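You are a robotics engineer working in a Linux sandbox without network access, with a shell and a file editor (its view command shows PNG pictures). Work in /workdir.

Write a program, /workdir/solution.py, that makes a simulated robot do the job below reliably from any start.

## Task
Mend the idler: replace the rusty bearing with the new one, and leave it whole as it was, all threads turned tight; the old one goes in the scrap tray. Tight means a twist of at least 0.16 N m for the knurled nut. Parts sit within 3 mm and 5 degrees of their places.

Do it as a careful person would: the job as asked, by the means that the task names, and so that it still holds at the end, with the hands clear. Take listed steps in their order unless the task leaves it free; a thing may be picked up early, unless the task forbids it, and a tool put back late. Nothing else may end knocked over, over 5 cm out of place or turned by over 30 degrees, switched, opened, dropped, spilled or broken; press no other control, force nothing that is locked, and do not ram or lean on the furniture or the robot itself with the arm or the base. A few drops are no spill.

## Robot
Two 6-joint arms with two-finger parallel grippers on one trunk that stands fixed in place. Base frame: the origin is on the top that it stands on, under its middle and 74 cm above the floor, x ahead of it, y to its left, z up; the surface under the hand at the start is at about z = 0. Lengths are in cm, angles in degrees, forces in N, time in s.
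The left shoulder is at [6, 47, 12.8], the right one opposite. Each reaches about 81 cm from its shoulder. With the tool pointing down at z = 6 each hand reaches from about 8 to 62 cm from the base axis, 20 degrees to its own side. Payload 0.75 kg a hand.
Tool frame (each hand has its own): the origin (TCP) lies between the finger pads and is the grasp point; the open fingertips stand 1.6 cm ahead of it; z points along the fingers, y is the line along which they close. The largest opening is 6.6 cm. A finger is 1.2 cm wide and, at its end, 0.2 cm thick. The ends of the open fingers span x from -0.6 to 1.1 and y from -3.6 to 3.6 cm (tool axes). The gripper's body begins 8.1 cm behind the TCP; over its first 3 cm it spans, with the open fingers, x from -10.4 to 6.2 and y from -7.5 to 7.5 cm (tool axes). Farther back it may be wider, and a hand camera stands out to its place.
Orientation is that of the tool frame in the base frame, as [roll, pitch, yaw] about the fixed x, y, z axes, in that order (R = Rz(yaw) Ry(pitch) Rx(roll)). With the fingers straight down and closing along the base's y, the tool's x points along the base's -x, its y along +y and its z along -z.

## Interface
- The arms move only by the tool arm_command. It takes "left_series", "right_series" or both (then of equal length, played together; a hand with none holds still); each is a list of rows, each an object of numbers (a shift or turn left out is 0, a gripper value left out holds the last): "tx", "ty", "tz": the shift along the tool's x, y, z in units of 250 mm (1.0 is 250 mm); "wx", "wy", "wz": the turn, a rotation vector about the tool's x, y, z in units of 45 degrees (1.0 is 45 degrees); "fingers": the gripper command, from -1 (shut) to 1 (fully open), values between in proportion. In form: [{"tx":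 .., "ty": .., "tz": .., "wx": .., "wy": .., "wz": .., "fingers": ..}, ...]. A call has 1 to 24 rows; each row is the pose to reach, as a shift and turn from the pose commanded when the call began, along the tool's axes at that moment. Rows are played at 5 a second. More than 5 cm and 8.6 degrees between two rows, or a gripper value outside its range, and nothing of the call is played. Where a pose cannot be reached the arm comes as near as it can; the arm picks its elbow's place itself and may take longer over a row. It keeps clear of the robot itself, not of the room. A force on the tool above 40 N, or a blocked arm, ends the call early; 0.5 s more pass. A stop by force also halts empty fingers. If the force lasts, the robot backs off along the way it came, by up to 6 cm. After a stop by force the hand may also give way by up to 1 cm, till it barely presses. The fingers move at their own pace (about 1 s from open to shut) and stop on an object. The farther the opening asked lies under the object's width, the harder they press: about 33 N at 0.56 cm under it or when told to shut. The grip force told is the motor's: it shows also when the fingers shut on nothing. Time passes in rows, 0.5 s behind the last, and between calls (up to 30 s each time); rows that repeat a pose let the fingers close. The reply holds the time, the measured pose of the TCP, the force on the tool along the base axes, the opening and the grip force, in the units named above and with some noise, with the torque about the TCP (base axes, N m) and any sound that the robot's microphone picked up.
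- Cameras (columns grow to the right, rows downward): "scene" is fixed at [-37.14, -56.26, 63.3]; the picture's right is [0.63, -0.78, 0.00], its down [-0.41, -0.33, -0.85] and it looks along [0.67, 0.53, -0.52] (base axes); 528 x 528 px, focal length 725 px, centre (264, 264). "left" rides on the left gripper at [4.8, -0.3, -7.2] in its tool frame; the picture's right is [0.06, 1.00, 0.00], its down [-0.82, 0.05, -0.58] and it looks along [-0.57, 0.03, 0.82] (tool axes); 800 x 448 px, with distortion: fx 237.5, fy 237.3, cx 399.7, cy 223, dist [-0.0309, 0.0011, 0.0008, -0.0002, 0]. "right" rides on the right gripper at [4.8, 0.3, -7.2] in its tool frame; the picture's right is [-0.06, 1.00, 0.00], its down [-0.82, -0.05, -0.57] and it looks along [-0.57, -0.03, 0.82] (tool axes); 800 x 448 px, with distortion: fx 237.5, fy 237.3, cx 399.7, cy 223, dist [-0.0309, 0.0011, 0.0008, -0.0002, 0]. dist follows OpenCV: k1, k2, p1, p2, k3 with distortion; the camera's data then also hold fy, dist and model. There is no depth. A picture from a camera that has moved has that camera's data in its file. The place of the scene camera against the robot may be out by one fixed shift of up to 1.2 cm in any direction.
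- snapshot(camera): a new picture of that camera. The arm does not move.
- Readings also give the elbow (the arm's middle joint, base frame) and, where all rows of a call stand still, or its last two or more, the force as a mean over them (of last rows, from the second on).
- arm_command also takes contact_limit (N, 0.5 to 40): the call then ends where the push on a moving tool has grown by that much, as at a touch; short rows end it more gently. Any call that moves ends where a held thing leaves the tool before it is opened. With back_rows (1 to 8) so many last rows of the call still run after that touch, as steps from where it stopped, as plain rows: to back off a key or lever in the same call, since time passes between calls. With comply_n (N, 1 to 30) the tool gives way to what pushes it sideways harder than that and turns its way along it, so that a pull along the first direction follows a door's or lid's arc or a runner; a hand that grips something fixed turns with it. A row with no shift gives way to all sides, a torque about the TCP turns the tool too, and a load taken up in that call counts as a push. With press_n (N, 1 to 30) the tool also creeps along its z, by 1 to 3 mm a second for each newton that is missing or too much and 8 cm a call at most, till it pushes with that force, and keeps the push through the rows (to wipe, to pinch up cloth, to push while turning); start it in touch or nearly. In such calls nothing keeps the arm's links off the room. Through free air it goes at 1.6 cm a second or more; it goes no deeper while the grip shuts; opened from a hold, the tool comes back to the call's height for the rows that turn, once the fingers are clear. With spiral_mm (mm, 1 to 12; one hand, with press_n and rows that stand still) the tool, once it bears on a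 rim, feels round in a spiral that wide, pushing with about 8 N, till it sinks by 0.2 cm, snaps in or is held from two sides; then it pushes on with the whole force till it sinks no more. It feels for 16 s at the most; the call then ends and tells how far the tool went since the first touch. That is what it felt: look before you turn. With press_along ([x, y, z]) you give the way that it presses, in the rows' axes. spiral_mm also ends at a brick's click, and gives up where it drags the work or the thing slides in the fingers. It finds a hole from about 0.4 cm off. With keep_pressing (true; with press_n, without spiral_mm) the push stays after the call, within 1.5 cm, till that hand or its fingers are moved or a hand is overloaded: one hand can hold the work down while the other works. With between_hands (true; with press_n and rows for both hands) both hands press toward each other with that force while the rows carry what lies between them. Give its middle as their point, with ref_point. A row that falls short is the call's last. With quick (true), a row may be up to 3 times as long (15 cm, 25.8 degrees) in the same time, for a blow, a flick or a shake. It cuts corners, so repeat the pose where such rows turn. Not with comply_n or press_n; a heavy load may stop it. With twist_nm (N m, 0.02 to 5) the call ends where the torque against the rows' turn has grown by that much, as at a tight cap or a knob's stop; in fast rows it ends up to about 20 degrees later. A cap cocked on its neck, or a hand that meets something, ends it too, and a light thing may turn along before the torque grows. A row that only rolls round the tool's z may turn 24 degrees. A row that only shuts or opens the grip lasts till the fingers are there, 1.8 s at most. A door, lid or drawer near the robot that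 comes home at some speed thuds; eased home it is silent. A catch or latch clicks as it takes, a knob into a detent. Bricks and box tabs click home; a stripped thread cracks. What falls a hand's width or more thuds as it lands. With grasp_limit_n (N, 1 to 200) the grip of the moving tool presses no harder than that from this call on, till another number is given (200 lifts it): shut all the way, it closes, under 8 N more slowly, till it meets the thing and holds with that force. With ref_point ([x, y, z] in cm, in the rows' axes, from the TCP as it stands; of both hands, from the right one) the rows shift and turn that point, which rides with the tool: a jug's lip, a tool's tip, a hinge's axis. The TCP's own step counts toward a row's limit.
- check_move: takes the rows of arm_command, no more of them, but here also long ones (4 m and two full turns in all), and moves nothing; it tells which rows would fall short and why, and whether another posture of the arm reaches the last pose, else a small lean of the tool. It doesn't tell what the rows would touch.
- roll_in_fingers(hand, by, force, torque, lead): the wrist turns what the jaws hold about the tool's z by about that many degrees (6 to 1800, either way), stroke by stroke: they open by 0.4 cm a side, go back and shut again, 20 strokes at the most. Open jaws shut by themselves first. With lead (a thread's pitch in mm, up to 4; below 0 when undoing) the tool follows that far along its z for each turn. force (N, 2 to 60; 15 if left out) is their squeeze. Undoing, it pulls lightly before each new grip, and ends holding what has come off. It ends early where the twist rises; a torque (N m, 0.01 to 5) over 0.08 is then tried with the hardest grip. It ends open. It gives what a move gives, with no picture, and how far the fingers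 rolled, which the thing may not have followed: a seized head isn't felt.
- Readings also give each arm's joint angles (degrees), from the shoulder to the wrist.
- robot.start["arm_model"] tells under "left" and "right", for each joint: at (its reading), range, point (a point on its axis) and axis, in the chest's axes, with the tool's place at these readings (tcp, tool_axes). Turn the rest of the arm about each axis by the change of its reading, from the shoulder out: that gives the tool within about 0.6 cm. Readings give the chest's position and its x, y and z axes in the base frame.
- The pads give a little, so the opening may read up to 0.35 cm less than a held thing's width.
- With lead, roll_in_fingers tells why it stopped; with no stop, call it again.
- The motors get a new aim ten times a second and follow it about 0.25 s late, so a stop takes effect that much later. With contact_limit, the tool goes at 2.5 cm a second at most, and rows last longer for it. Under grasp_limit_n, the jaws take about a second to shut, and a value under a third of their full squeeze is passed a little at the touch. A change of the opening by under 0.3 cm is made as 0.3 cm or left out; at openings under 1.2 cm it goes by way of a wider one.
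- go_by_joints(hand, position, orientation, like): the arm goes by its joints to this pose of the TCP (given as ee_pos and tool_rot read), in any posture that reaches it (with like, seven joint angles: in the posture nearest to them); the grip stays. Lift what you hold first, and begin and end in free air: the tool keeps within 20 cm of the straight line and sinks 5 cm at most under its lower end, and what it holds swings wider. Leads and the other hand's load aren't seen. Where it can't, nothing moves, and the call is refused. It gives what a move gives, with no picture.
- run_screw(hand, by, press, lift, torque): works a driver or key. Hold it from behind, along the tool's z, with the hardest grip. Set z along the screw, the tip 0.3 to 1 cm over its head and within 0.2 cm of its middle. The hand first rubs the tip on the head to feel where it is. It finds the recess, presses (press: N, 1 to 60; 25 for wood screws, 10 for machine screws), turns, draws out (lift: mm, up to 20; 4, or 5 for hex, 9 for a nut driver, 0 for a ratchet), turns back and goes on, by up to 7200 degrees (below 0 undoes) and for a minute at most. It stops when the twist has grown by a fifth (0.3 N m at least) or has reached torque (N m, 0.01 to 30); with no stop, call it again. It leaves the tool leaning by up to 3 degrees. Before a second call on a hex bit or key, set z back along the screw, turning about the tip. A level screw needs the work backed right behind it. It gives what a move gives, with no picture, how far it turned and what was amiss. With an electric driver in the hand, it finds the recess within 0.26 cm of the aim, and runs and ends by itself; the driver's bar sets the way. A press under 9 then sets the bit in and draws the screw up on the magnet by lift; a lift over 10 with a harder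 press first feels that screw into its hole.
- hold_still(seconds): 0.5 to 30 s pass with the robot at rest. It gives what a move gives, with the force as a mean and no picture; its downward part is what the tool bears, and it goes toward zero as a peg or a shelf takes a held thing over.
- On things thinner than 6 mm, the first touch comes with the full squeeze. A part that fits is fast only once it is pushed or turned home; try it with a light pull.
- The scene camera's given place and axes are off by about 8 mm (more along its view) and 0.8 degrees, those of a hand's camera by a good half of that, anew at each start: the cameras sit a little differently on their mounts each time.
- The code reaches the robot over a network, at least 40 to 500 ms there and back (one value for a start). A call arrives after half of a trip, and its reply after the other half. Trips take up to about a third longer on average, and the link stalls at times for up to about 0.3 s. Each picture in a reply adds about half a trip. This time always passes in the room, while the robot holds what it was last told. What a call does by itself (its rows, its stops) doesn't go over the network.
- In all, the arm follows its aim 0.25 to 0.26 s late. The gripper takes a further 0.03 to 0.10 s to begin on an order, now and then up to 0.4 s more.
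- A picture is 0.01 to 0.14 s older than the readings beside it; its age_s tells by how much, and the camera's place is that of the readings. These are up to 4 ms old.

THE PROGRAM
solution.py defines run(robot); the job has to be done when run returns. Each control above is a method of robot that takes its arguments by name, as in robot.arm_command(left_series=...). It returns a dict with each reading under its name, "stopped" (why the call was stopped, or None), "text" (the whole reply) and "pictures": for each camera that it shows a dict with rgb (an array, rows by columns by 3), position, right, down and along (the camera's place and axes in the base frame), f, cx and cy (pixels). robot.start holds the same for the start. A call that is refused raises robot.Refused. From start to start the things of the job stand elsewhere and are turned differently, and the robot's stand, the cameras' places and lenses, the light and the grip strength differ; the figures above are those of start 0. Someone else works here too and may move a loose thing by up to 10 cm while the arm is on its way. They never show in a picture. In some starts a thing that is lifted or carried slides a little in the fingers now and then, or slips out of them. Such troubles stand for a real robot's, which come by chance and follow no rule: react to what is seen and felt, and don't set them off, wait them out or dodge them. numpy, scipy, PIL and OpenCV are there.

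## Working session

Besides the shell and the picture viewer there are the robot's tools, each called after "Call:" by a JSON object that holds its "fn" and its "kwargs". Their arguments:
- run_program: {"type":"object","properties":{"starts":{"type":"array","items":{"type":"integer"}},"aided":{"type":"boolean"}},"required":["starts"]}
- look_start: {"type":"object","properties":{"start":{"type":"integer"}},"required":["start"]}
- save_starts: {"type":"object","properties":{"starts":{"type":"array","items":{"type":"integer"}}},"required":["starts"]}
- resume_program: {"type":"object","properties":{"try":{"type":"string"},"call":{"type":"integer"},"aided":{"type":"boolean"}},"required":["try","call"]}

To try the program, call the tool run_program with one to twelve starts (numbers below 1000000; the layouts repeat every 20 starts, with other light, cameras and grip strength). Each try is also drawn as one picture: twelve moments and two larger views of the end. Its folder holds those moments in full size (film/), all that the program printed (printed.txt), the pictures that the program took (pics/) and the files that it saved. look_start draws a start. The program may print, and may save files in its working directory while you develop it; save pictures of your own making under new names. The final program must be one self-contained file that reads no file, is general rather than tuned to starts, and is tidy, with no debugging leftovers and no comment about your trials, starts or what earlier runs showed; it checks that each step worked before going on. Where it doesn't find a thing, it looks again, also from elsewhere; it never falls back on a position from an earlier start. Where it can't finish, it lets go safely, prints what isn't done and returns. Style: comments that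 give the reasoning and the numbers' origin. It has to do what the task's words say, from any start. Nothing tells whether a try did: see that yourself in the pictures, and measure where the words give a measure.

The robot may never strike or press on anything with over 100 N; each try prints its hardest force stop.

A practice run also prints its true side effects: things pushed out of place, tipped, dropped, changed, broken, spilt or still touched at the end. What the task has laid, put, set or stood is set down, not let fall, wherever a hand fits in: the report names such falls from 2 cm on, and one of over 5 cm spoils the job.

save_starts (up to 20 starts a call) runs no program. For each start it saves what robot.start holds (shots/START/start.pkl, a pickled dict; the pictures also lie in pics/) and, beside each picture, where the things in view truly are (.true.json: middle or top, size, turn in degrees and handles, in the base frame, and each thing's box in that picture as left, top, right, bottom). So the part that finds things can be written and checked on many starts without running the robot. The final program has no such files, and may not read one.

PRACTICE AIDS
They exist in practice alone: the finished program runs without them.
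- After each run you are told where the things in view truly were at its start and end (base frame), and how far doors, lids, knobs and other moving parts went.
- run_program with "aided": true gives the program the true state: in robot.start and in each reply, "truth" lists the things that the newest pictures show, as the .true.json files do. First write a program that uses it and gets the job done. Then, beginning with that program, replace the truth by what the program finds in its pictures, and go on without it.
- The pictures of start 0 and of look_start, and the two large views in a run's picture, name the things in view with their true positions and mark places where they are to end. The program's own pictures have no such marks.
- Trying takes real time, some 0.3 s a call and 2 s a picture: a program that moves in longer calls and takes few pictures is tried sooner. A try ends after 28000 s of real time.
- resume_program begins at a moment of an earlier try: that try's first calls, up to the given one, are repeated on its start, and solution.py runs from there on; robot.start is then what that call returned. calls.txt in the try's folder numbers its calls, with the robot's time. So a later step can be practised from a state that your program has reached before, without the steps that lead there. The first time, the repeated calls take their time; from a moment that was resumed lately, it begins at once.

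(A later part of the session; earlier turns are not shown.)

View /workdir/runs/043_start162/film.png

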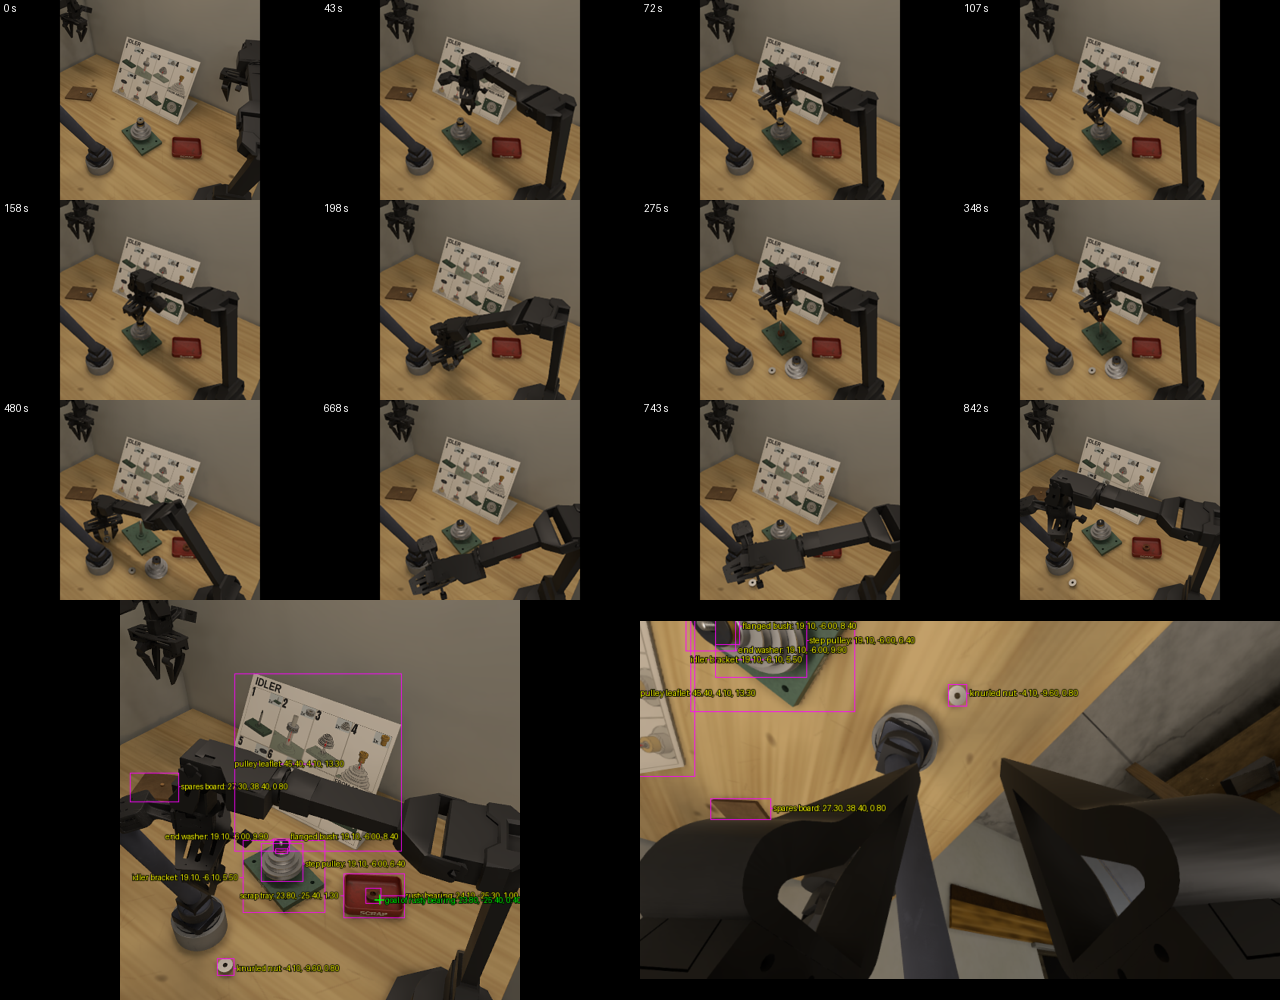

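```bash
cd /workdir && wc -l src/*.py && cat src/d_job.py | sed -n 1,520p
```

```text
  140 src/a_geo.py
  351 src/b_vis.py
  312 src/c_arm.py
  929 src/d_job.py
 1732 total


# ----------------------------------------------------------------- the bench

class Bench:
    """What lies where on the table, and how the hands look at it and move over it."""
    CELL, EXTENT = .5, 70  # the map of the table, centred on the robot

    def __init__(self, robot):
        self.arms = [Arm(robot, side) for side in SHOULDER]
        self.mounted = {part: part.seat for part in (OLD, STACK, NUT)}  # on the shaft, with their heights
        self.lying = {}  # loose parts, with their last known poses
        cells = int(2 * self.EXTENT / self.CELL) + 1
        self.wood, self.paper = np.zeros((2, cells, cells), bool)
        self.leaflet, self.walls = np.full((2, cells, cells), 99.)  # distances from them, below 0 behind them
        # The scene camera is a few cm out, which is enough to tell the hands where to look.
        scene = Picture(robot.start['pictures']['scene'])
        self.scene_eye = scene.told[:3, 3]
        idler, self.tray, self.board = (self.spot_slab(scene, scene.told, (25, 0), *slab, 50)[0]
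                                        for slab in ((PLATE, 'green'), (TRAY, 'red'), (BOARD, 'brown')))
        self.main, self.helper = self.by_distance(idler)
        self.main.expect_bracket(idler)

    def by_distance(self, M):
        return sorted(self.arms, key=lambda arm: arm.distance(M[:3, 3]))

    def in_reach(self, arm, M):
        """Within 61 cm of its shoulder a hand gets to the table leaning by 11 degrees at most."""
        return arm.distance(M[:3, 3]) < 61 or arm is self.by_distance(M)[0]

    # Keeping clear

    def cell(self, P):
        index = np.round((np.asarray(P)[..., :2] + self.EXTENT) / self.CELL).astype(int).clip(0, len(self.wood) - 1)
        return index[..., 1], index[..., 0]

    def chart(self, picture, camera):
        """Adds a picture to the map. The leaflet is a large pale patch where no view shows wood."""
        tones, seen, _ = picture.plan(inv(camera), 0, self.EXTENT, self.CELL)
        self.wood |= seen & painted(tones, 'wood')
        self.paper |= seen & painted(tones, 'grey') & (tones[0] > -.3)
        card = cv2.morphologyEx(np.uint8(self.paper & ~self.wood), cv2.MORPH_CLOSE, np.ones((9, 9)))
        card = cv2.morphologyEx(card, cv2.MORPH_OPEN, np.ones((21, 21))) > 0
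        if card.any():
            self.leaflet = (distance_transform_edt(~card) - distance_transform_edt(card)) * self.CELL

    def chart_walls(self):
        """A wall may stand wherever the wood ends, except toward the scene camera. The map is good to 2 cm."""
        wood = cv2.morphologyEx(np.uint8(self.wood), cv2.MORPH_OPEN, np.ones((9, 9)))
        table = max(cv2.findContours(wood, cv2.RETR_EXTERNAL, cv2.CHAIN_APPROX_SIMPLE)[0], key=cv2.contourArea)
        hull = cv2.convexHull(np.int32(np.vstack([table[:, 0], self.cell(self.scene_eye)[::-1]])))
        self.walls = distance_transform_edt(cv2.fillConvexPoly(0 * wood, hull, 1)) * self.CELL - 2

    def cylinders(self):
        """What stands on the plate, as (radius, from, to)."""
        return SHAFT + [(r, z + a, z + b) for part, z in self.mounted.items() for r, a, b in part.solid]

    def obstacles(self, but=None):
        """Rounded boxes as (frame, half length, half width, corner radius, top)."""
        bracket = self.main.bracket()
        boxes = [(np.eye(4), 0, 0, 6, 13)]  # the foot of the robot's post, and those of the arms
        boxes += [(pose(None, at * [1, 1, 0]), 0, 0, 11, 14) for at in SHOULDER.values()]
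        boxes += [(bracket, *PLATE[:2], 0, PLATE[2])] + [(bracket, 0, 0, r, top) for r, _, top in self.cylinders()]
        boxes += [(self.board, *BOARD[:2], 0, BOARD[2]), (self.board, 0, 0, *PEG)]
        boxes += [(self.tray @ pose(rz(90 * k)) @ pose(None, [TRAY[k % 2] - .2, 0, 0]), .2, TRAY[1 - k % 2], 0, TRAY[2])
                  for k in range(4)]
        for part, M in self.lying.items():
            if part is not but:
                boxes += [(pose(None, [*M[:2, 3], 0]), 0, 0, r, M[2, 3] + top) for r, _, top in part.solid]
        return boxes

    def clearance(self, P, boxes):
        """Distance from each point to the nearest obstacle."""
        # The leaflet, 27 cm high, leans back by half its height; a third is counted on.
        least = np.minimum(np.where(P[:, 2] < 29, self.leaflet[self.cell(P)] + P[:, 2] / 3, 99), self.walls[self.cell(P)])
        least = np.minimum(least, np.hypot(P[:, 0] + .27 * (P[:, 2] - 6), P[:, 1]) - 3.5)  # the post leans back too
        for frame, length, width, radius, top in boxes:
            beside = norm(np.maximum(np.abs(carry(inv(frame), P)[:, :2]) - [length, width], 0), axis=1) - radius
            least = np.minimum(least, np.maximum(beside, P[:, 2] - top))
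        return least

    @staticmethod
    def hand(opening):
        """Points on the hand, from the fingertips: fingers, rail, the housings at both sides, and wrist."""
        half = [(x, opening / 2 + out, z) for z, out, wide in ((0, .2, .5), (-1.5, 1, .9), (-3, 1.7, 1.4), (-6, 3.4, 2.2))
                for x in (-wide, wide)]
        half += [(x, y, -9.6) for x in (-3, 0, 3) for y in (2.5, 5, 7.5)]
        half += [(x, y, z) for x, z in ((-10.8, -9.6), (-8.5, -9.6), (-6, -9.6), (4, -7.5), (6, -7.5)) for y in (.8, 2.4)]
        half += [(x, y, z) for x, y in ((-5, 0), (-3.5, 3.5), (0, 5), (3.5, 3.5), (5, 0)) for z in (-15, -22)]
        return np.vstack([half, np.multiply(half, [1, -1, 1])])

    def room(self, arm, poses):
        """The least clearance of the hand and what it holds over these poses."""
        P = self.hand(arm.opening)
        if arm.part:
            P = np.vstack([P] + [carry(arm.held, circle(k * arm.part.solid[0][0], 0, 10)[0]) for k in (.3, 1)])
        return self.clearance(np.vstack([carry(M, P) for M in poses]), self.obstacles()).min()

    def go(self, arm, goal):
        """Up, across and down, no higher than it takes to clear everything. Where no height
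        helps, as beside a wall, the hand turns on a detour by its resting place."""
        start, step, detour = arm.tool(), 1.5 if arm.part else 3, []
        lowest = max(start[2, 3], goal[2, 3])
        for z in np.arange(lowest, max(lowest, 27) + .5):
            up, over = (arm.leaned_in(at_height(M, z)) for M in (start, goal))
            if self.room(arm, arm.line(up, over, 1.5)) > 1:
                break
        if self.room(arm, arm.line(up, over, 1.5)) < min(1, self.room(arm, [up, over]) - .5):
            detour = [arm.home]
        stops = [start] + [up] * int(z > start[2, 3] + .5) + detour + [over] * int(z > goal[2, 3] + .5) + [goal]
        arm.play([M for A, B in zip(stops, stops[1:]) for M in arm.line(A, B, step)])
        if norm(gap(arm.tool(), goal)[:3]) > .8 and not arm.stopped:
            arm.move(goal)
        if norm(gap(arm.tool(), goal)[:3]) > 2:
            raise Trouble(f'the {arm.side} arm did not get to {np.round(goal[:3, 3])}')

    def rest(self, arm):
        if norm(gap(arm.tool(), arm.home)[:3]) > 2:
            self.go(arm, arm.home)

    def free_place(self, radius, arms, spared=None):
        """A patch of bare wood of this radius, near the idler, that these arms reach upright."""
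        bare = cv2.morphologyEx(np.uint8(self.wood), cv2.MORPH_CLOSE, np.ones((7, 7)))  # knots are wood too
        P = np.array([[x, y, 0.] for x in range(50) for y in range(-45, 45)])
        boxes = [(*box[:4], 99) for box in self.obstacles()] + ([] if spared is None else [(spared, 0, 0, 4, 99)])
        room = np.minimum(distance_transform_edt(bare)[self.cell(P)] * self.CELL, self.clearance(P, boxes))
        from_shaft = norm(P - self.main.bracket()[:3, 3], axis=1)
        cost = 10 * np.maximum(radius - room, 0) + np.maximum(radius + 3 - room, 0) + np.abs(from_shaft - 17) / 4
        cost += 2 * np.maximum(13 - self.walls[self.cell(P)], 0)  # the hand sticks out by 11 cm
        for arm in arms:
            reach, limit = arm.distance(P), 54 if arm is self.main else 59
            cost += 5 * np.maximum(reach - limit, 0) + np.maximum(reach - 46, 0) / 3 + np.maximum(28 - reach, 0)
            cost += 50 * arm.behind_post(P)
        return pose(None, P[cost.argmin()])

    def parking_place(self, part, arm):
        """Room for a part and the fingers, sparing the place where the hands pass things over."""
        return self.free_place(part.solid[0][0] + 3, [arm], self.free_place(5, self.arms))

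    # Looking

    def view(self, arm, place, back, height, swing=0):
        """Takes a picture from `back` beside a place and `height` above the table,
        or from as near to that as the arm reaches and the hand has room."""
        for retreat, rise, turn in product((0, 6, 12), range(0, 30, 3), (0, 30, -30, 60, -60)):
            yaw = arm.heading(place) + swing + turn
            for out in back + retreat + np.array(sorted(range(-25, 40), key=abs)):
                # The picture begins 8 degrees behind the tool's axis, and the fingers 25 ahead of it.
                slant = azimuth([height + rise, out])
                axes = pointing_down(yaw, slant - np.clip(slant, 10, 18))
                goal = pose(axes, [*place[:2], height + rise] + rz(yaw) @ [out, 0, 0] - axes @ arm.lens()[:3, 3])
                if arm.reaches(goal, 3):
                    break
            if arm.reaches(goal, 3) and self.room(arm, [goal]) > 1.5 and not arm.behind_post(goal[:3, 3]):
                self.go(arm, goal)
                return arm.snap()
        raise Trouble(f'the {arm.side} hand has no view of {np.round(place)}')

    def sight(self, arm, moved=.03, picture=None):
        """Corrects the arm's pose against the bracket, and tells whether that was seen."""
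        cylinders = self.cylinders()
        if arm.part is STACK:
            z = arm.held_height()
            cylinders += [(r, z + a, z + b) for r, a, b in STACK.solid]
        return arm.sight(picture or arm.snap(), cylinders, moved)

    def sight_widely(self, arm, picture, moved=0.):
        """The same, where the bracket may be some cm from where it is expected."""
        M = inv(arm.camera()) @ arm.bracket()
        slab, _ = find_slab(picture, M, PLATE, 'green', 14, range(-16, 17, 2))
        return arm.sight(picture, self.cylinders(), moved, M @ slab)

    @staticmethod
    def spot_slab(picture, camera, near, size, colour, half):
        """Pose and score of the plate, the board or the tray within `half` of a place."""
        around, cell = pose(None, [*near[:2], 0]), .5 if half > 30 else .3
        M, _ = find_slab(picture, inv(camera) @ around, size, colour, half, range(0, 180, 12), cell)
        fine, score = find_slab(picture, inv(camera) @ around @ M, size, colour, 13, range(-8, 9, 2))
        return around @ M @ fine, score

    def seek_slab(self, arm, first, size, colour, name):
        """Looks for a slab at `first`, then all over this arm's side of the table.
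        One that is seen in full scores over 0.5, other things under 0.3."""
        side = np.sign(SHOULDER[arm.side][1])
        for place in [first[:2, 3]] + [np.array([x, side * y]) for y in (30, 10) for x in (28, 12, 40)]:
            for _ in range(2):
                if arm.distance(place) > (85 if size is PLATE else 66):
                    break
                picture = self.view(arm, place, 9, 32)
                M, score = self.spot_slab(picture, arm.camera(), place, size, colour, 30)
                if score > .35 and norm(M[:2, 3] - place) < 7:
                    return picture, M
                if score < .2:
                    break
                place = M[:2, 3]
        raise Trouble(f'the {name} was not found')

    def find_bracket(self, arm):
        picture, M = self.seek_slab(arm, self.main.bracket(), PLATE, 'green', 'idler')
        arm.expect_bracket(M)
        return picture

    def locate_camera(self, arm):
        """Finds the camera's place on the gripper from the fingers, seen against bare wood."""
        for x, share in (20, .5), (14, .4), (28, .6), (24, .3):
            picture = self.view(arm, np.array([x, share * SHOULDER[arm.side][1]]), 6, 30)
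            mount = fit_fingers(picture, arm.mount, arm.opening)
            if mount is not None:
                arm.mount = mount
                return
        raise Trouble(f'the {arm.side} camera does not show the fingers')

    def calibrate(self, arm):
        """Three views of the bracket from different sides fix the arm's errors."""
        arm.release(6.6)
        self.locate_camera(arm)
        good = self.sight_widely(arm, self.find_bracket(arm))
        for swing in 40, -40, 0, 20, -20:
            picture = self.view(arm, arm.bracket()[:3, 3], 9, 26, swing)
            if self.sight_widely(arm, picture):
                self.chart(picture, arm.camera())
                good += 1
                if good == 3:
                    return
        raise Trouble(f'the {arm.side} hand could not be calibrated')

    def survey(self):
        """Calibrates both arms, finds the tray and the spare, and maps the table."""
        at_tray, at_board = self.by_distance(self.tray)
        self.rest(self.main)
        for arm in self.helper, self.main:
            self.calibrate(arm)
            if arm is self.helper:
                self.main.expect_bracket(arm.bracket())
            if arm is at_tray:
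                picture, self.tray = self.seek_slab(arm, self.tray, TRAY, 'red', 'scrap tray')
            else:
                picture, self.board = self.seek_slab(arm, self.board, BOARD, 'brown', 'spares board')
            self.chart(picture, arm.camera())
            self.chart(self.view(arm, np.array([16, SHOULDER[arm.side][1] / 3]), 6, 34), arm.camera())
            self.rest(arm)
        self.chart_walls()
        self.search(at_board, NEW, self.board[:3, 3])
        self.rest(at_board)
        self.main, self.helper = sorted(self.arms, key=lambda arm: arm.distance(arm.bracket()[:3, 3]))
        # Over the shaft the hand has to stay upright, however far that folds the arm.
        upright = self.main.on_shaft(18) @ pose(pointing_down(0))
        self.main.lean_back = max(self.main.lean_back, 2 - self.main.joints_for(upright)[1])

    def spot(self, picture, camera, part, near):
        """The pose of a part that lies near a place, or None."""
        top, fits = part.solid[0][2], []
        others = [M[:3, 3] for other, M in self.lying.items() if part not in (other, STACK)]
        for place in find_blobs(picture, camera, part, near):
            if self.leaflet[self.cell(place)] < -2 or any(norm(place - other) < 2 for other in others):
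                continue
            for guess in postures(part, place + [0, 0, top]):
                M, share = fit_part(picture, part, inv(camera) @ guess, (1, 1, .5, 15, 15, .01), .6)
                if -1.4 < upper_face(part, camera @ M)[2] - top < 2.2 and lean(camera @ M) < 50:
                    fits.append((share - lean(camera @ M) / 500, camera @ M))
        return best(fits, part.share)

    def spot_on_edge(self, views, part):
        """The pose of a part that stands on its edge, or None. Many straight
        edges would fit it too, so only the open table is searched."""
        fits = []
        for picture, camera, near in views:
            for place in find_blobs(picture, camera, part, near):
                if self.clearance(place[None], self.obstacles(part)) > 1:
                    for guess in on_edge(part, place):
                        M, share = fit_part(picture, rims_of(part), inv(camera) @ guess, (.1, 1, 1, 15, 1, .01), .8)
                        fits.append((share, camera @ M))
        return best(fits, .45)

    def search(self, arm, part, near):
        """Looks for a part at a place from three sides, then in two rings around that."""
        views, looks = [], [(near, 24, 0), (near, 20, 50), (near, 20, -50)]
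        looks += [(near + rz(yaw) @ [reach, 0, 0], 24, 0) for reach in (12, 24) for yaw in range(0, 360, 60)]
        for place, height, swing in looks:
            on_table = self.leaflet[self.cell(place)] > -3 and self.walls[self.cell(place)] > 2
            if on_table and 18 < arm.distance(place) < 72 and norm(place[:2]) > 6:
                picture = self.view(arm, place, 6, height, swing)
                views.append((picture, arm.camera(), place))
                M = self.spot(picture, arm.camera(), part, place)
                if M is not None:
                    break
        else:
            M = self.spot_on_edge(views, part)
        if M is None:
            raise Trouble(f'the {part.name} was not found')
        self.lying[part] = M
        return M

    @staticmethod
    def refit(picture, camera, part, M, search):
        """Fits a part whose axis is known. Gives its pose and the share of its edges found."""
        M, share = fit_part(picture, part, inv(camera) @ M, (1, 1, .4, .3, .3, .01), search)
        return camera @ M, share

    def examine(self, arm, part, M):
        """A ring seen face-on doesn't show its slant, so it is viewed from two sides,
        and the axis that suits both pictures is taken. Gives None if it has gone."""
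        face = upper_face(part, M)
        views = [(self.view(arm, face, 7, 13, swing), arm.camera()) for swing in (-45, 45)]
        flat = [guess for guess in postures(part, face) if lean(guess) < 1]  # preferred when in doubt
        fitted = [camera @ fit_part(picture, part, inv(camera) @ guess, (1, 1, .5, 15, 15, .01), .8)[0]
                  for picture, camera in views for guess in postures(part, face)]
        scores = []
        for k, option in enumerate(flat + fitted):
            fits = [self.refit(*view, part, option, .8) for view in views]
            scores.append((np.mean([share for _, share in fits]) + .06 * (k < len(flat)), k, fits[-1][0]))
        share, _, M = max(scores)
        return M if share > .55 else None

    def washer_offset(self, picture, camera, M):
        """How far the washer is from its place on the pulley at M. None if it
        doesn't lie level there, or if the brass bush shows instead."""
        M = raised(self.refit(picture, camera, STACK, M, .5)[0], WASHER.seat - STACK.seat)
        washer, share = self.refit(picture, camera, WASHER, M, 1.5)
        pixels = picture.project(carry(inv(camera) @ washer, circle(1.2, .4, 20)[0]))
        _, _, yellow = picture.tones(picture.sample(pixels[None]))
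        steel = np.percentile(yellow, 70) < 0  # steel has -0.4, brass 0.4
        return (washer - M)[:3, 3] if steel and share > .35 else None

    @staticmethod
    def measure_held(arm, picture=None):
        """Where the part sits in the hand: it can slide along x and z, and swing about y."""
        picture, part = picture or arm.snap(), NEW_HELD if arm.part is NEW else arm.part
        if part is not STACK:
            picture.blind[:] = 0  # its top is in front of the fingers
        M, share = fit_part(picture, part, inv(arm.lens()) @ arm.first_held, (.5, .05, .4, .7, 1.5, .01), .5)
        if share > .35:
            arm.held = arm.lens() @ M
        return share > .35

    def height_on_shaft(self, part, moved):
        """The height of a part's underside on the shaft, or None if it isn't seen there."""
        arm, picture = self.main, self.main.snap()
        self.sight(arm, moved, picture)
        picture.blind[:] = 0
        fits = [fit_part(picture, part, inv(arm.camera()) @ arm.on_shaft(z), (.04, .04, .3, .5, .5, .01))
                for z in np.arange(part.seat, STUD_TOP + .2, .3)]
        M, share = max(fits, key=lambda fit: fit[1])
        return (arm.camera() @ M)[2, 3] if share > min(.4, part.share - .1) else None


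# ------------------------------------------------------------------- the job

class Job(Bench):
    """Each step works from whatever state it finds, so after a mishap it is simply run again."""
    FULL_GRIP = 200  # lifts the limit on the grip, which leaves about 33 N
    STACK_WEIGHT = 3.6  # N
    OVER_NUT = 13  # fingertips at this height pass over the whole idler
    ANY_YAW, SIDEWAYS = np.arange(-150, 151, 15), np.r_[-120:-59:15, 60:121:15]  # from the arm's heading
    LEANING_YAW = 30  # a hand that leans to gain reach turns no farther from that heading
    STROKE, PITCH = 2 * ROLL_LIMIT, .125  # of the wrist, and of the stud's M8 thread
    TIGHT, WRIST_FRICTION = .16, .04  # N m

    # Picking up and setting down

    @staticmethod
    def grip_pose(part, M, yaw, tilt, aside):
        """The tool's pose to grip a part at M, its axis `aside` from the fingertips' middle.
        A ring that isn't upright is taken by the middle of its rim."""
        axes, (_, low, high) = pointing_down(yaw, tilt), part.solid[0]
        if M[2, 2] > .99 or part is STACK:
            return pose(axes, carry(M, [0, 0, part.grip]) + rz(yaw) @ [aside, 0, 0])
        middle = carry(M, [0, 0, (low + high) / 2])
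        return pose(axes, middle + axes[:, 2] * (.5 if lean(M) > 60 else .1))

    @staticmethod
    def holding_at(arm, place, yaw):
        """The tool's pose that holds the part with its underside at `place`, as upright as the reach allows."""
        M = arm.leaned_in(pose(rz(yaw), place) @ inv(arm.held)) @ arm.held
        return pose(M[:3, :3], place) @ inv(arm.held)

    def best_yaw(self, arm, part, yaws, tool_at, opening):
        """The yaw at which tool_at(yaw) has most room, and then the least roll. Where the
        hand has to lean to reach, the line that the jaws close along should stay level."""
        boxes, P = self.obstacles(part), self.hand(opening)

        def worth(yaw):
            try:
                M = arm.leaned_in(tool_at(yaw), 2)
            except Trouble:
                return -np.inf
            room, (bend, roll) = self.clearance(carry(M, P), boxes), np.abs(arm.joints_for(M)[4:])
            return (np.minimum(room, 2.5).mean() * 8 + min(room.min(), 1.5) - roll / 150 - 9 * (roll > 150 or bend < 15)
                    - norm(gap(M, tool_at(yaw))[3:]) / 5 - 20 * abs(M[2, 1]))

        return max(yaws, key=worth)

    def close_in(self, arm, part, M, yaws, tilt=0., aside=0.):
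        """Brings the open jaws round a loose part at the best of these yaws. It may get moved, so it
        is looked at again at each stage of the way down. Gives its pose, or None if it has gone."""
        opening = part.width + 1.6
        yaw = self.best_yaw(arm, part, yaws, lambda yaw: self.grip_pose(part, M, yaw, tilt, aside), opening)
        goal = arm.leaned_in(self.grip_pose(part, M, yaw, tilt, aside), 2)
        offset = goal[:3, 3] - M[:3, 3]
        arm.release(opening)
        self.go(arm, raised(goal, 5))
        for height in (5, 2.4, 0, 0):
            if height < 5:
                stage = raised(goal, height)
                arm.move(stage, .6)
                arm.settle(stage, *((.15, .3) if height else (.07, .12)))
            M, share = self.refit(arm.snap(), arm.camera(), part, M, .8 if height else .3)
            goal = pose(goal[:3, :3], M[:3, 3] + offset)
            if share < .35:
                return None
            if height == 0 and norm(gap(arm.tool(), goal)[:3]) < .17:
                break
        return M

    def grasp(self, arm, part, yaws, tilt=0., aside=0.):
        """Grips a loose part, lifts it, and tells whether that worked."""
        M = self.close_in(arm, part, self.lying[part], yaws, tilt, aside)
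        if M is not None and arm.grip(part, M, self.FULL_GRIP):
            arm.load = self.STACK_WEIGHT * (part is STACK)
            del self.lying[part]
            arm.rise(2, .5)
            self.measure_held(arm)
            return True
        arm.release(part.width + 1.6)
        arm.rise(4)
        return False

    def pick(self, arm, part, aside=0., tilt=0.):
        """One attempt to pick up a loose part, or to put right what a fall has done to it."""
        arm.release(5)
        M = self.search(arm, part, self.lying[part][:3, 3])
        if not self.in_reach(arm, M):
            return
        yaws = arm.heading(M[:3, 3]) + (np.zeros(1) if tilt else self.ANY_YAW)
        if part is STACK and lean(M) > 4:
            return self.level_pulley(arm, M)
        if part is STACK:
            M = self.lying[part] = pose(None, M[:3, 3])
            for _ in range(3):
                offset = self.washer_offset(self.view(arm, M[:3, 3], 4, 20), arm.camera(), M)
                if offset is None:
                    return self.restack(arm, M)
                if norm(offset[:2]) < .15:  # from about 0.25 on it would hang on the stud's tip
                    break
                self.centre_washer(arm, M, offset)
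        elif lean(M) > 60:
            return self.turn_upright(arm, part)
        else:
            M = self.examine(arm, part, M)
            if M is None:
                return
            self.lying[part] = M
            if M[2, 2] < 0:
                return self.turn_upright(arm, part)
            if lean(M) > 8:  # it leans on something: close along the line it rocks on
                yaws = azimuth(M[:2, 2]) + np.array([0, 180])
        self.grasp(arm, part, yaws, tilt, aside)

    def level_pulley(self, arm, pulley):
        """Stands a pulley that leans on something on the bare table."""
        if self.grasp(arm, STACK, azimuth(pulley[:2, 2]) + np.array([0, 180])):
            self.lay(arm, self.parking_place(STACK, arm))

    def centre_washer(self, arm, pulley, offset):
        """Shuts the jaws on a washer that has slid aside, with the hand on the pulley's axis."""
        top = STACK._replace(grip=WASHER.seat - STACK.seat - .2, width=WASHER.width + 2 * norm(offset[:2]))
        if self.close_in(arm, top, pulley, azimuth(offset) + np.array([-90, 90])) is not None:
            arm.jaws(WASHER.width - .2)
        arm.release(5)
        arm.rise(3)

    def restack(self, arm, pulley):
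        """Lays a washer that has jumped off back on the pulley."""
        self.lying.setdefault(WASHER, pulley)
        self.take(arm, WASHER)
        self.lay(arm, raised(pulley, WASHER.seat - STACK.seat))
        del self.lying[WASHER]

    def turn_upright(self, arm, part):
        """Rights a part that stands on its edge. A nut on its head is first carried into the open
        and stood on its edge. To turn a part it is gripped with the hand leaning one way and set
        down with it leaning the other, as far as the table lets it."""
        stages = [(0, 0), (-35, 47), (35, -35)] if lean(self.lying[part]) < 60 else [(20, -35)]
        for taking, leaving in stages:
            M = self.lying[part]
            yaws = [azimuth(M[:2, 2])] if lean(M) > 60 else arm.heading(M[:3, 3]) + self.ANY_YAW
            if not self.grasp(arm, part, yaws, taking):
                return
            self.lay(arm, self.free_place(12, [arm]), leaving)

    def take(self, arm, part, aside=0., tilt=0.):
        """Gets a loose part into this hand, by way of the other if it lies out of reach."""
        other, = set(self.arms) - {arm}
        for _ in range(8):
            if arm.part is part:
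                return
            if arm.part or other.part:
                self.lay(arm if arm.part else other, self.free_place(5, self.arms))
            elif self.in_reach(arm, self.lying[part]):
                self.rest(other)
                self.pick(arm, part, aside, tilt)
            else:
                self.rest(arm)
                self.pick(other, part)
        raise Trouble(f'the {part.name} could not be picked up')

    def take_upright(self, part, aside, tilt=0.):
        """A part that sits askew in the jaws is laid flat and taken again."""
        for _ in range(4):
            self.take(self.main, part, aside, tilt)
            if self.measure_held(self.main) and abs(lean(self.main.held) - tilt) < 4:
                return
            self.set_aside(part)
        raise Trouble(f'the {part.name} does not sit straight in the jaws')

    def lay(self, arm, M, tilt=0.):
        """Sets the held part down at M, lowering it until something bears it, and sees that it stays.
        One that is askew in the jaws is left to tip, from a hand that leans by `tilt`."""
        part, place = arm.part, M[:3, 3]
        rims = np.vstack([circle(radius, z, 12)[0] for radius, *ends in part.solid for z in ends])
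```

```bash
cd /workdir && sed -n 520,930p src/d_job.py
```

```text
        rims = np.vstack([circle(radius, z, 12)[0] for radius, *ends in part.solid for z in ends])

        def attitude(yaw):
            if arm.held[2, 2] > -.99 and part is not STACK:
                return pose(pointing_down(yaw, tilt), place)
            return self.holding_at(arm, place, yaw)

        def touching():
            goal = arm.leaned_in(attitude(yaw), 2)
            return raised(goal, place[2] - min(goal[2, 3], carry(goal @ arm.held, rims)[:, 2].min()))

        yaws = arm.heading(place) + (self.SIDEWAYS if tilt else self.ANY_YAW)
        yaw = self.best_yaw(arm, part, yaws, attitude, part.width + 1)
        self.go(arm, raised(touching(), 2.5))
        self.measure_held(arm)
        arm.move(raised(touching(), .8), .5)
        if not arm.lower(raised(touching(), -1.5)):
            raise Trouble(f'nothing bears the {part.name}')
        M = arm.tool() @ arm.held
        self.lying[part] = pose(rz(azimuth(M[:2, 2])) @ ry(90 - 90 * round(M[2, 2])), M[:3, 3])  # on a face or its edge
        arm.let_go(part.width + 1)
        arm.rise(3.5, .7)
        M, share = self.refit(arm.snap(), arm.camera(), part, self.lying[part], .8)
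        self.lying[part] = M if share > .35 else self.search(arm, part, place)

    def set_aside(self, part):
        self.take(self.main, part)
        self.lay(self.main, self.parking_place(part, self.main))

    # Work at the shaft

    def stack_tilt(self):
        """How far the hand has to lean to lift the pulley clear of a stud that is far away."""
        arm = self.main
        place = arm.on_shaft(STUD_TOP + STACK.grip + 1.5)[:3, 3]
        tilt = lean(arm.leaned_in(pose(pointing_down(arm.heading(place)), place), 1.2))
        return round(tilt / np.cos(np.radians(self.LEANING_YAW)))

    def shaft_yaw(self, part):
        """The pulley hides most of the plate. With it the hand turns until the camera
        is within 25 degrees of a long side's middle, from where two corners show."""
        bracket = self.main.bracket()
        heading = self.main.heading(bracket[:3, 3])
        side = wrap(2 * (azimuth(bracket[:2, 1]) - heading)) / 2
        limit = 0 if part is not STACK else self.LEANING_YAW if self.stack_tilt() else 90
        return heading + np.sign(side) * np.clip(abs(side) - 25, 0, limit)

    def round_shaft(self, z, aside, yaw=None, tilt=0.):
        """The tool's pose with the fingertips at height z round the shaft."""
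        yaw = azimuth(self.main.tool()[:2, 0]) if yaw is None else yaw
        return pose(pointing_down(yaw, tilt), self.main.on_shaft(z)[:3, 3] + rz(yaw) @ [aside, 0, 0])

    def held_at(self, z, yaw):
        """The tool's pose with the held part on the shaft's axis, its underside at height z."""
        return self.holding_at(self.main, self.main.on_shaft(z)[:3, 3], yaw)

    def approach(self, goal):
        """Goes to goal(), a pose over the shaft, and makes sure that the bracket is still under it."""
        arm = self.main
        for _ in range(4):
            self.go(arm, goal())
            picture = arm.snap()
            if self.sight(arm, .1, picture):
                if norm(gap(arm.tool(), goal())[:3]) < 1:
                    return picture
            elif arm.part is STACK:  # it would hide the bracket from a search
                self.set_aside(STACK)
                self.sight_widely(arm, self.find_bracket(arm))
                break
            else:
                self.sight_widely(arm, self.find_bracket(arm))
        raise Trouble('the bracket is not seen from over the shaft')

    def grip_on_shaft(self, part, aside):
        """Brings the open jaws down the shaft to a part and shuts them on it."""
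        arm, z, tilt = self.main, self.mounted[part] + part.grip, self.stack_tilt() * (part is STACK)
        over = max(self.OVER_NUT, self.mounted[part] + part.solid[-1][2] + 1.4)
        if arm.part:
            self.set_aside(arm.part)
        arm.release(part.width + 1.4)
        self.approach(lambda: self.round_shaft(over, aside, self.shaft_yaw(part), tilt))
        yaw = azimuth(arm.tool()[:2, 0])
        arm.settle(self.round_shaft(over, aside, yaw, tilt), .15, .4)
        if z < over - 4:
            arm.move(self.round_shaft(z + 2.5, aside, yaw, tilt))
            self.sight(arm)
        arm.move(self.round_shaft(z, aside, yaw, tilt), .4)
        self.sight(arm)
        arm.settle(self.round_shaft(z, aside, yaw, tilt), .08, .1)
        self.shut_on(part, self.FULL_GRIP)

    def shut_on(self, part, newtons):
        if not self.main.grip(part, self.main.on_shaft(self.mounted[part]), newtons):
            self.main.lost = part
            raise Trouble(f'the jaws missed the {part.name}')

    def slide(self, part, z, slack=.45):
        """Moves the held part along the shaft until it is at height z, halts within `slack` of that, or sticks.

        The bearings drag with up to 25 N, more than the loose bracket weighs (18 N).
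        Twisting them to and fro turns most of that drag sideways, and the pull is kept
        to 8 N so that the table still holds the bracket against the twist."""
        arm = self.main
        yaw, now = azimuth(arm.tool()[:2, 0]), arm.held_height()
        sense, weight = np.sign(z - now), self.STACK_WEIGHT * (part is STACK)
        angles = np.zeros(6) if part is STACK else np.r_[np.tile([1, 3, 1, -1, -3, -1], 3), 0, 0] * 11.5
        shares = np.minimum(np.arange(1, len(angles) + 1) / (len(angles) - 1), 1)
        force, limit, pace, stalls = 3 * (part is not STACK), 20 if sense < 0 and part is NEW else 8, .6, 0
        self.mounted[part] = now
        while sense * (z - now) > .12 and stalls < 3:
            path = [arm.joints_for(self.held_at(h, yaw)) for h in now + sense * min(pace, abs(z - now)) * shares]
            change = path[-1] - path[0]
            arm.way = np.clip(3 * change / np.abs(change).max(), -1, 1)  # a joint that hardly turns is led by less
            arm.load = weight + sense * force
            arm.send([q + arm.lag(q, arm.way) + [0, 0, 0, 0, 0, a] for q, a in zip(path, angles)], quick=True)
            picture = arm.snap()
            if not self.sight(arm, .05, picture) and part is not STACK:
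                self.sight_widely(arm, picture, .5)
            before, now = now, arm.held_height()
            progress, self.mounted[part] = sense * (now - before), now
            if progress < .12 and abs(z - now) < slack and force > 2:
                break
            stalls += progress < .12 and force == limit
            force = min(force + 2 * (progress < .4), limit)
            pace = np.clip(progress + (.7 if part is STACK else .2), .5, 1.6)
        arm.load = weight
        return now

    def draw_off(self, part):
        """Draws the uppermost part off the shaft, unless it is off already."""
        if part in self.mounted:
            self.grip_on_shaft(part, .12)
            if self.slide(part, STUD_TOP + (1.2 if part is STACK else .7)) < STUD_TOP + .2:
                raise Trouble(f'the {part.name} sticks on the shaft')
            del self.mounted[part]

    def hover(self, z, yaw, within):
        """Holds the part at height z on the shaft's axis, as the camera sees the two."""
        arm = self.main
        arm.move(self.held_at(z, yaw), .3, free=False)
        for _ in range(4):
            picture = arm.snap()
            self.sight(arm, .03, picture)
            self.measure_held(arm, picture)
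            if norm(gap(arm.tool(), self.held_at(z, yaw))[:2]) < 1.2 * within:
                return
            arm.settle(self.held_at(z, yaw), within, .15)

    def bring_over(self, part, aside, roll=0):
        """Fetches a part and holds it above the stud. Gives the hand's yaw."""
        tilt = self.stack_tilt() * (part is STACK)
        self.take_upright(part, aside, tilt)
        picture = self.approach(lambda: self.held_at(STUD_TOP + 1.2, self.shaft_yaw(part) - roll))
        if not self.measure_held(self.main, picture) or abs(lean(self.main.held) - tilt) > 5:
            raise Trouble(f'the {part.name} has shifted in the jaws')
        return azimuth(self.main.tool()[:2, 0])

    def thread_on(self, part):
        """Threads a part over the stud and onto the shaft below that."""
        yaw = self.bring_over(part, .28)
        for _ in range(4):
            self.hover(STUD_TOP + .35, yaw, .08)  # the bore clears the stud by 0.2
            self.hover(SHAFT_STEP + .35, yaw, .05)
            self.main.lower(self.held_at(SHAFT_STEP - .6, yaw))
            if self.slide(part, SHAFT_STEP - 1.5) < SHAFT_STEP - .8:
                return
            self.slide(part, STUD_TOP + .3)
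            del self.mounted[part]
        self.set_aside(part)
        raise Trouble(f'the {part.name} does not go onto the shaft')

    def push_home(self, part):
        self.mounted[part] = max(self.slide(part, part.seat - .8, 1.), part.seat)
        self.main.let_go(part.width + 1.2)

    def seat(self, part):
        """Puts a part on the shaft, and checks by feel and by sight that it is down."""
        arm = self.main
        if part in self.mounted:
            self.grip_on_shaft(part, .28)
        else:
            self.thread_on(part)
        self.push_home(part)
        if part is NEW:  # it creeps up in the jaws, so the fingertips may have met the bracket first
            arm.settle(self.round_shaft(self.mounted[NEW] + .6, .28), .08, .1)
            self.shut_on(NEW, self.FULL_GRIP)
            self.push_home(NEW)
        arm.rise(max(3, self.OVER_NUT - arm.tool()[2, 3]))
        seen = self.height_on_shaft(part, .1)
        self.mounted[part] = max(self.mounted[part], seen or 0)
        if seen is None or self.mounted[part] > part.seat + .45:  # the camera errs by up to 0.3
            raise Trouble(f'the {part.name} is not down on its seat')
        self.mounted[part] = part.seat

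    # The nut

    def regrip_nut(self, roll, aside, newtons):
        """Winds the open jaws back to `roll`, reads the nut's height and takes it anew."""
        arm, z = self.main, self.mounted[NUT]
        arm.release(4.5)
        arm.settle(self.round_shaft(z + NUT.grip, TIP[0]), .15, .25)
        # The bracket may have slid along the only edge in view; a look from the side shows that.
        for angle, moved in (roll, .05), (roll - 90 * np.sign(roll), .4), (roll, .1):
            arm.roll(angle - arm.q[5])
            seen = self.height_on_shaft(NUT, moved)
            if seen is not None and angle == roll:
                z = self.mounted[NUT] = seen
                break
        arm.settle(self.round_shaft(z + NUT.grip, aside), .1, .15)
        self.shut_on(NUT, newtons)

    def spin_nut(self, sense, **options):
        """One stroke, with the nut on the wrist's axis and under a light grip. Tells if it ran freely."""
        arm = self.main
        self.regrip_nut(-sense * ROLL_LIMIT, TIP[0] - .05, 18)
        if sense > 0:
            arm.press(3)  # or the thread would draw the bracket up against the joints' friction
        near_seat = sense > 0 and self.mounted[NUT] < NUT.seat + .2
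        turned = arm.roll(sense * self.STROKE, 14 if near_seat else 20, **options)
        self.mounted[NUT] -= self.PITCH * turned / 360
        return abs(turned) > self.STROKE - 30 and abs(arm.twist) < .16

    def nut_is_free(self):
        """Pulls with 6 N: a nut that is off its thread keeps coming up with the hand."""
        arm = self.main
        arm.jaws(0, grasp_limit_n=self.FULL_GRIP)
        start = min(arm.held_height(), STUD_TOP)
        for _ in range(6):
            arm.press(-6)
            if arm.held_height() > start + .5:
                return True
        arm.press(.5)
        return False

    def unscrew(self):
        """Breaks the nut loose under the full grip, then spins it till it lifts off."""
        arm = self.main
        self.grip_on_shaft(NUT, 0)
        arm.roll(-50, 3)
        if abs(arm.twist) > .2:
            raise Trouble('the nut does not break loose')
        for _ in range(14):
            self.spin_nut(-1)
            if self.mounted[NUT] > STUD_TOP - .2 and self.nut_is_free():
                del self.mounted[NUT]
                return arm.rise(.8, .4)
        raise Trouble('the nut does not come off')

    def start_nut(self):
        """Sets the nut on the stud and gives it one stroke. It is not let go until a pull shows that it holds."""
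        arm = self.main
        yaw = self.bring_over(NUT, TIP[0] - .05, 6 - ROLL_LIMIT)
        for _ in range(5):
            self.hover(STUD_TOP + .4, yaw, .06)
            arm.press(4, arm.held_height() - STUD_TOP + .1)
            if arm.roll(self.STROKE, 15, twist_nm=.12) < self.STROKE - 40:  # cocked on the thread
                arm.roll(-self.STROKE, 15)
            if not self.nut_is_free():
                self.mounted[NUT] = STUD_TOP - .15
                return
            arm.rise(.3)
            arm.roll(-self.STROKE)
        raise Trouble('the thread does not take')

    def tighten(self):
        """Turns under the full grip, in steps, and tells whether the twist got high enough.
        It is measured twice, by the motor and by the wrist's wind-up, and the lower value
        counts. At about 0.3 N m the pads slide on the knurl, which spares the thread."""
        arm, wind_up, highest = self.main, 0., 0.
        self.regrip_nut(-20, 0, self.FULL_GRIP)
        for _ in range(12):
            wind_up += 3 - arm.roll(3, 2)
            highest = max(highest, min(arm.twist - self.WRIST_FRICTION, wind_up * arm.SPRING[5]))
            if highest > self.TIGHT + .09:  # two standard deviations of either measure
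                break
        return highest > self.TIGHT + .03

    # The steps

    def take_nut_off(self):
        if NUT in self.mounted:
            self.unscrew()
        self.set_aside(NUT)

    def take_pulley_off(self):
        self.draw_off(STACK)
        self.set_aside(STACK)

    def scrap_old_bearing(self):
        self.draw_off(OLD)
        arm = self.main if self.in_reach(self.main, self.tray) else self.helper

        def margins():
            return TRAY[:2] - np.abs((inv(self.tray) @ self.lying[OLD])[:2, 3])

        # One that has slipped into a corner of the tray leaves no room for the fingers, and stays.
        if OLD not in self.lying or not all(1 < margin < 3 for margin in margins()):
            self.take(arm, OLD)
            self.lay(arm, raised(self.tray, TRAY_FLOOR))
        _, self.tray = self.seek_slab(arm, self.tray, TRAY, 'red', 'scrap tray')
        if min(margins()) < 1:
            raise Trouble('the rusty bearing is not in the tray')
        self.rest(self.helper)

    def put_pulley_back(self):
        arm = self.main
        self.seat(STACK)
        offset = self.washer_offset(arm.snap(), arm.camera(), arm.on_shaft(STACK.seat))
        if offset is None or norm(offset[:2]) > .3 or offset[2] > .45:
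            self.take_pulley_off()
            raise Trouble('the washer is not in its place')

    def screw_nut_on(self):
        arm = self.main
        if NUT in self.mounted:
            self.grip_on_shaft(NUT, 0)
        else:
            self.start_nut()
        for _ in range(14):
            if not self.spin_nut(1, twist_nm=.1) and self.mounted[NUT] < NUT.seat + .15 and self.tighten():
                break
        else:
            raise Trouble('the nut does not come tight')
        arm.let_go(4.5)
        arm.rise(2.5)
        z = self.height_on_shaft(NUT, .1)
        if z is None or abs(z - NUT.seat) > .2:
            raise Trouble('the nut does not bear on the washer')

    def withdraw(self):
        for arm in self.arms:
            self.rest(arm)

    def steps(self):
        return [('look round', self.survey),
                ('take the nut off', self.take_nut_off),
                ('take the pulley off', self.take_pulley_off),
                ('scrap the rusty bearing', self.scrap_old_bearing),
                ('fit the new bearing', lambda: self.seat(NEW)),
                ('put the pulley back', self.put_pulley_back),
                ('screw the nut tight', self.screw_nut_on),
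                ('withdraw the hands', self.withdraw)]

    # Mishaps

    def back_off(self, arm):
        """Takes a hand up into free air, without any part that is still on the shaft."""
        arm.resync()
        here = arm.tool()[:3, 3]
        if arm.part is None or arm.part in self.mounted:
            arm.lost = arm.lost or arm.part
            arm.let_go(4.7)
        if arm.lost:
            self.lying.setdefault(arm.lost, pose(None, here * [1, 1, 0]))
        if here[2] < 22:
            at_shaft = norm((here - self.main.bracket()[:3, 3])[:2]) < 3
            arm.rise(max(3, at_shaft * (self.OVER_NUT - here[2])))

    def recover(self):
        """Frees the hands and finds out where a part has got to: on the shaft, or else on the table."""
        for arm in self.arms:
            self.back_off(arm)
            part, z = arm.lost, None
            if part and arm is self.main:
                picture = self.view(arm, arm.bracket()[:3, 3], 6, 23)
                if not self.sight(arm, .2, picture):
                    self.sight_widely(arm, picture, 1.)
                z = self.height_on_shaft(part, .2)
            if z is not None:
                self.mounted[part] = z
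                del self.lying[part]
            elif part:
                self.mounted.pop(part, None)
                self.search(arm, part, self.lying[part][:3, 3])
            arm.lost = None

    def persist(self, step):
        """Runs a step, and after a mishap again, five times in all."""
        for tries_left in range(4, -1, -1):
            try:
                if tries_left < 4:
                    self.recover()
                return step()
            except Trouble:
                if not tries_left:
                    raise

    def give_up(self, arm):
        """Sets down whatever the hand holds and takes it away."""
        for _ in range(3):
            with suppress(Trouble):
                self.back_off(arm)
                if arm.part:
                    self.lay(arm, self.parking_place(arm.part, arm))
                return self.rest(arm)
        print(f'The {arm.side} hand is not clear.')


def run(robot):
    job = Job(robot)
    steps = job.steps()
    for k, (_, step) in enumerate(steps):
        try:
            job.persist(step)
        except Trouble as trouble:
            print(f'Stopped because {trouble}. Not done: {", ".join(name for name, _ in steps[k:])}.')
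            for arm in job.arms:
                job.give_up(arm)
            return
    print('The idler has its new bearing, the nut is tight and the rusty bearing is in the scrap tray.')
```

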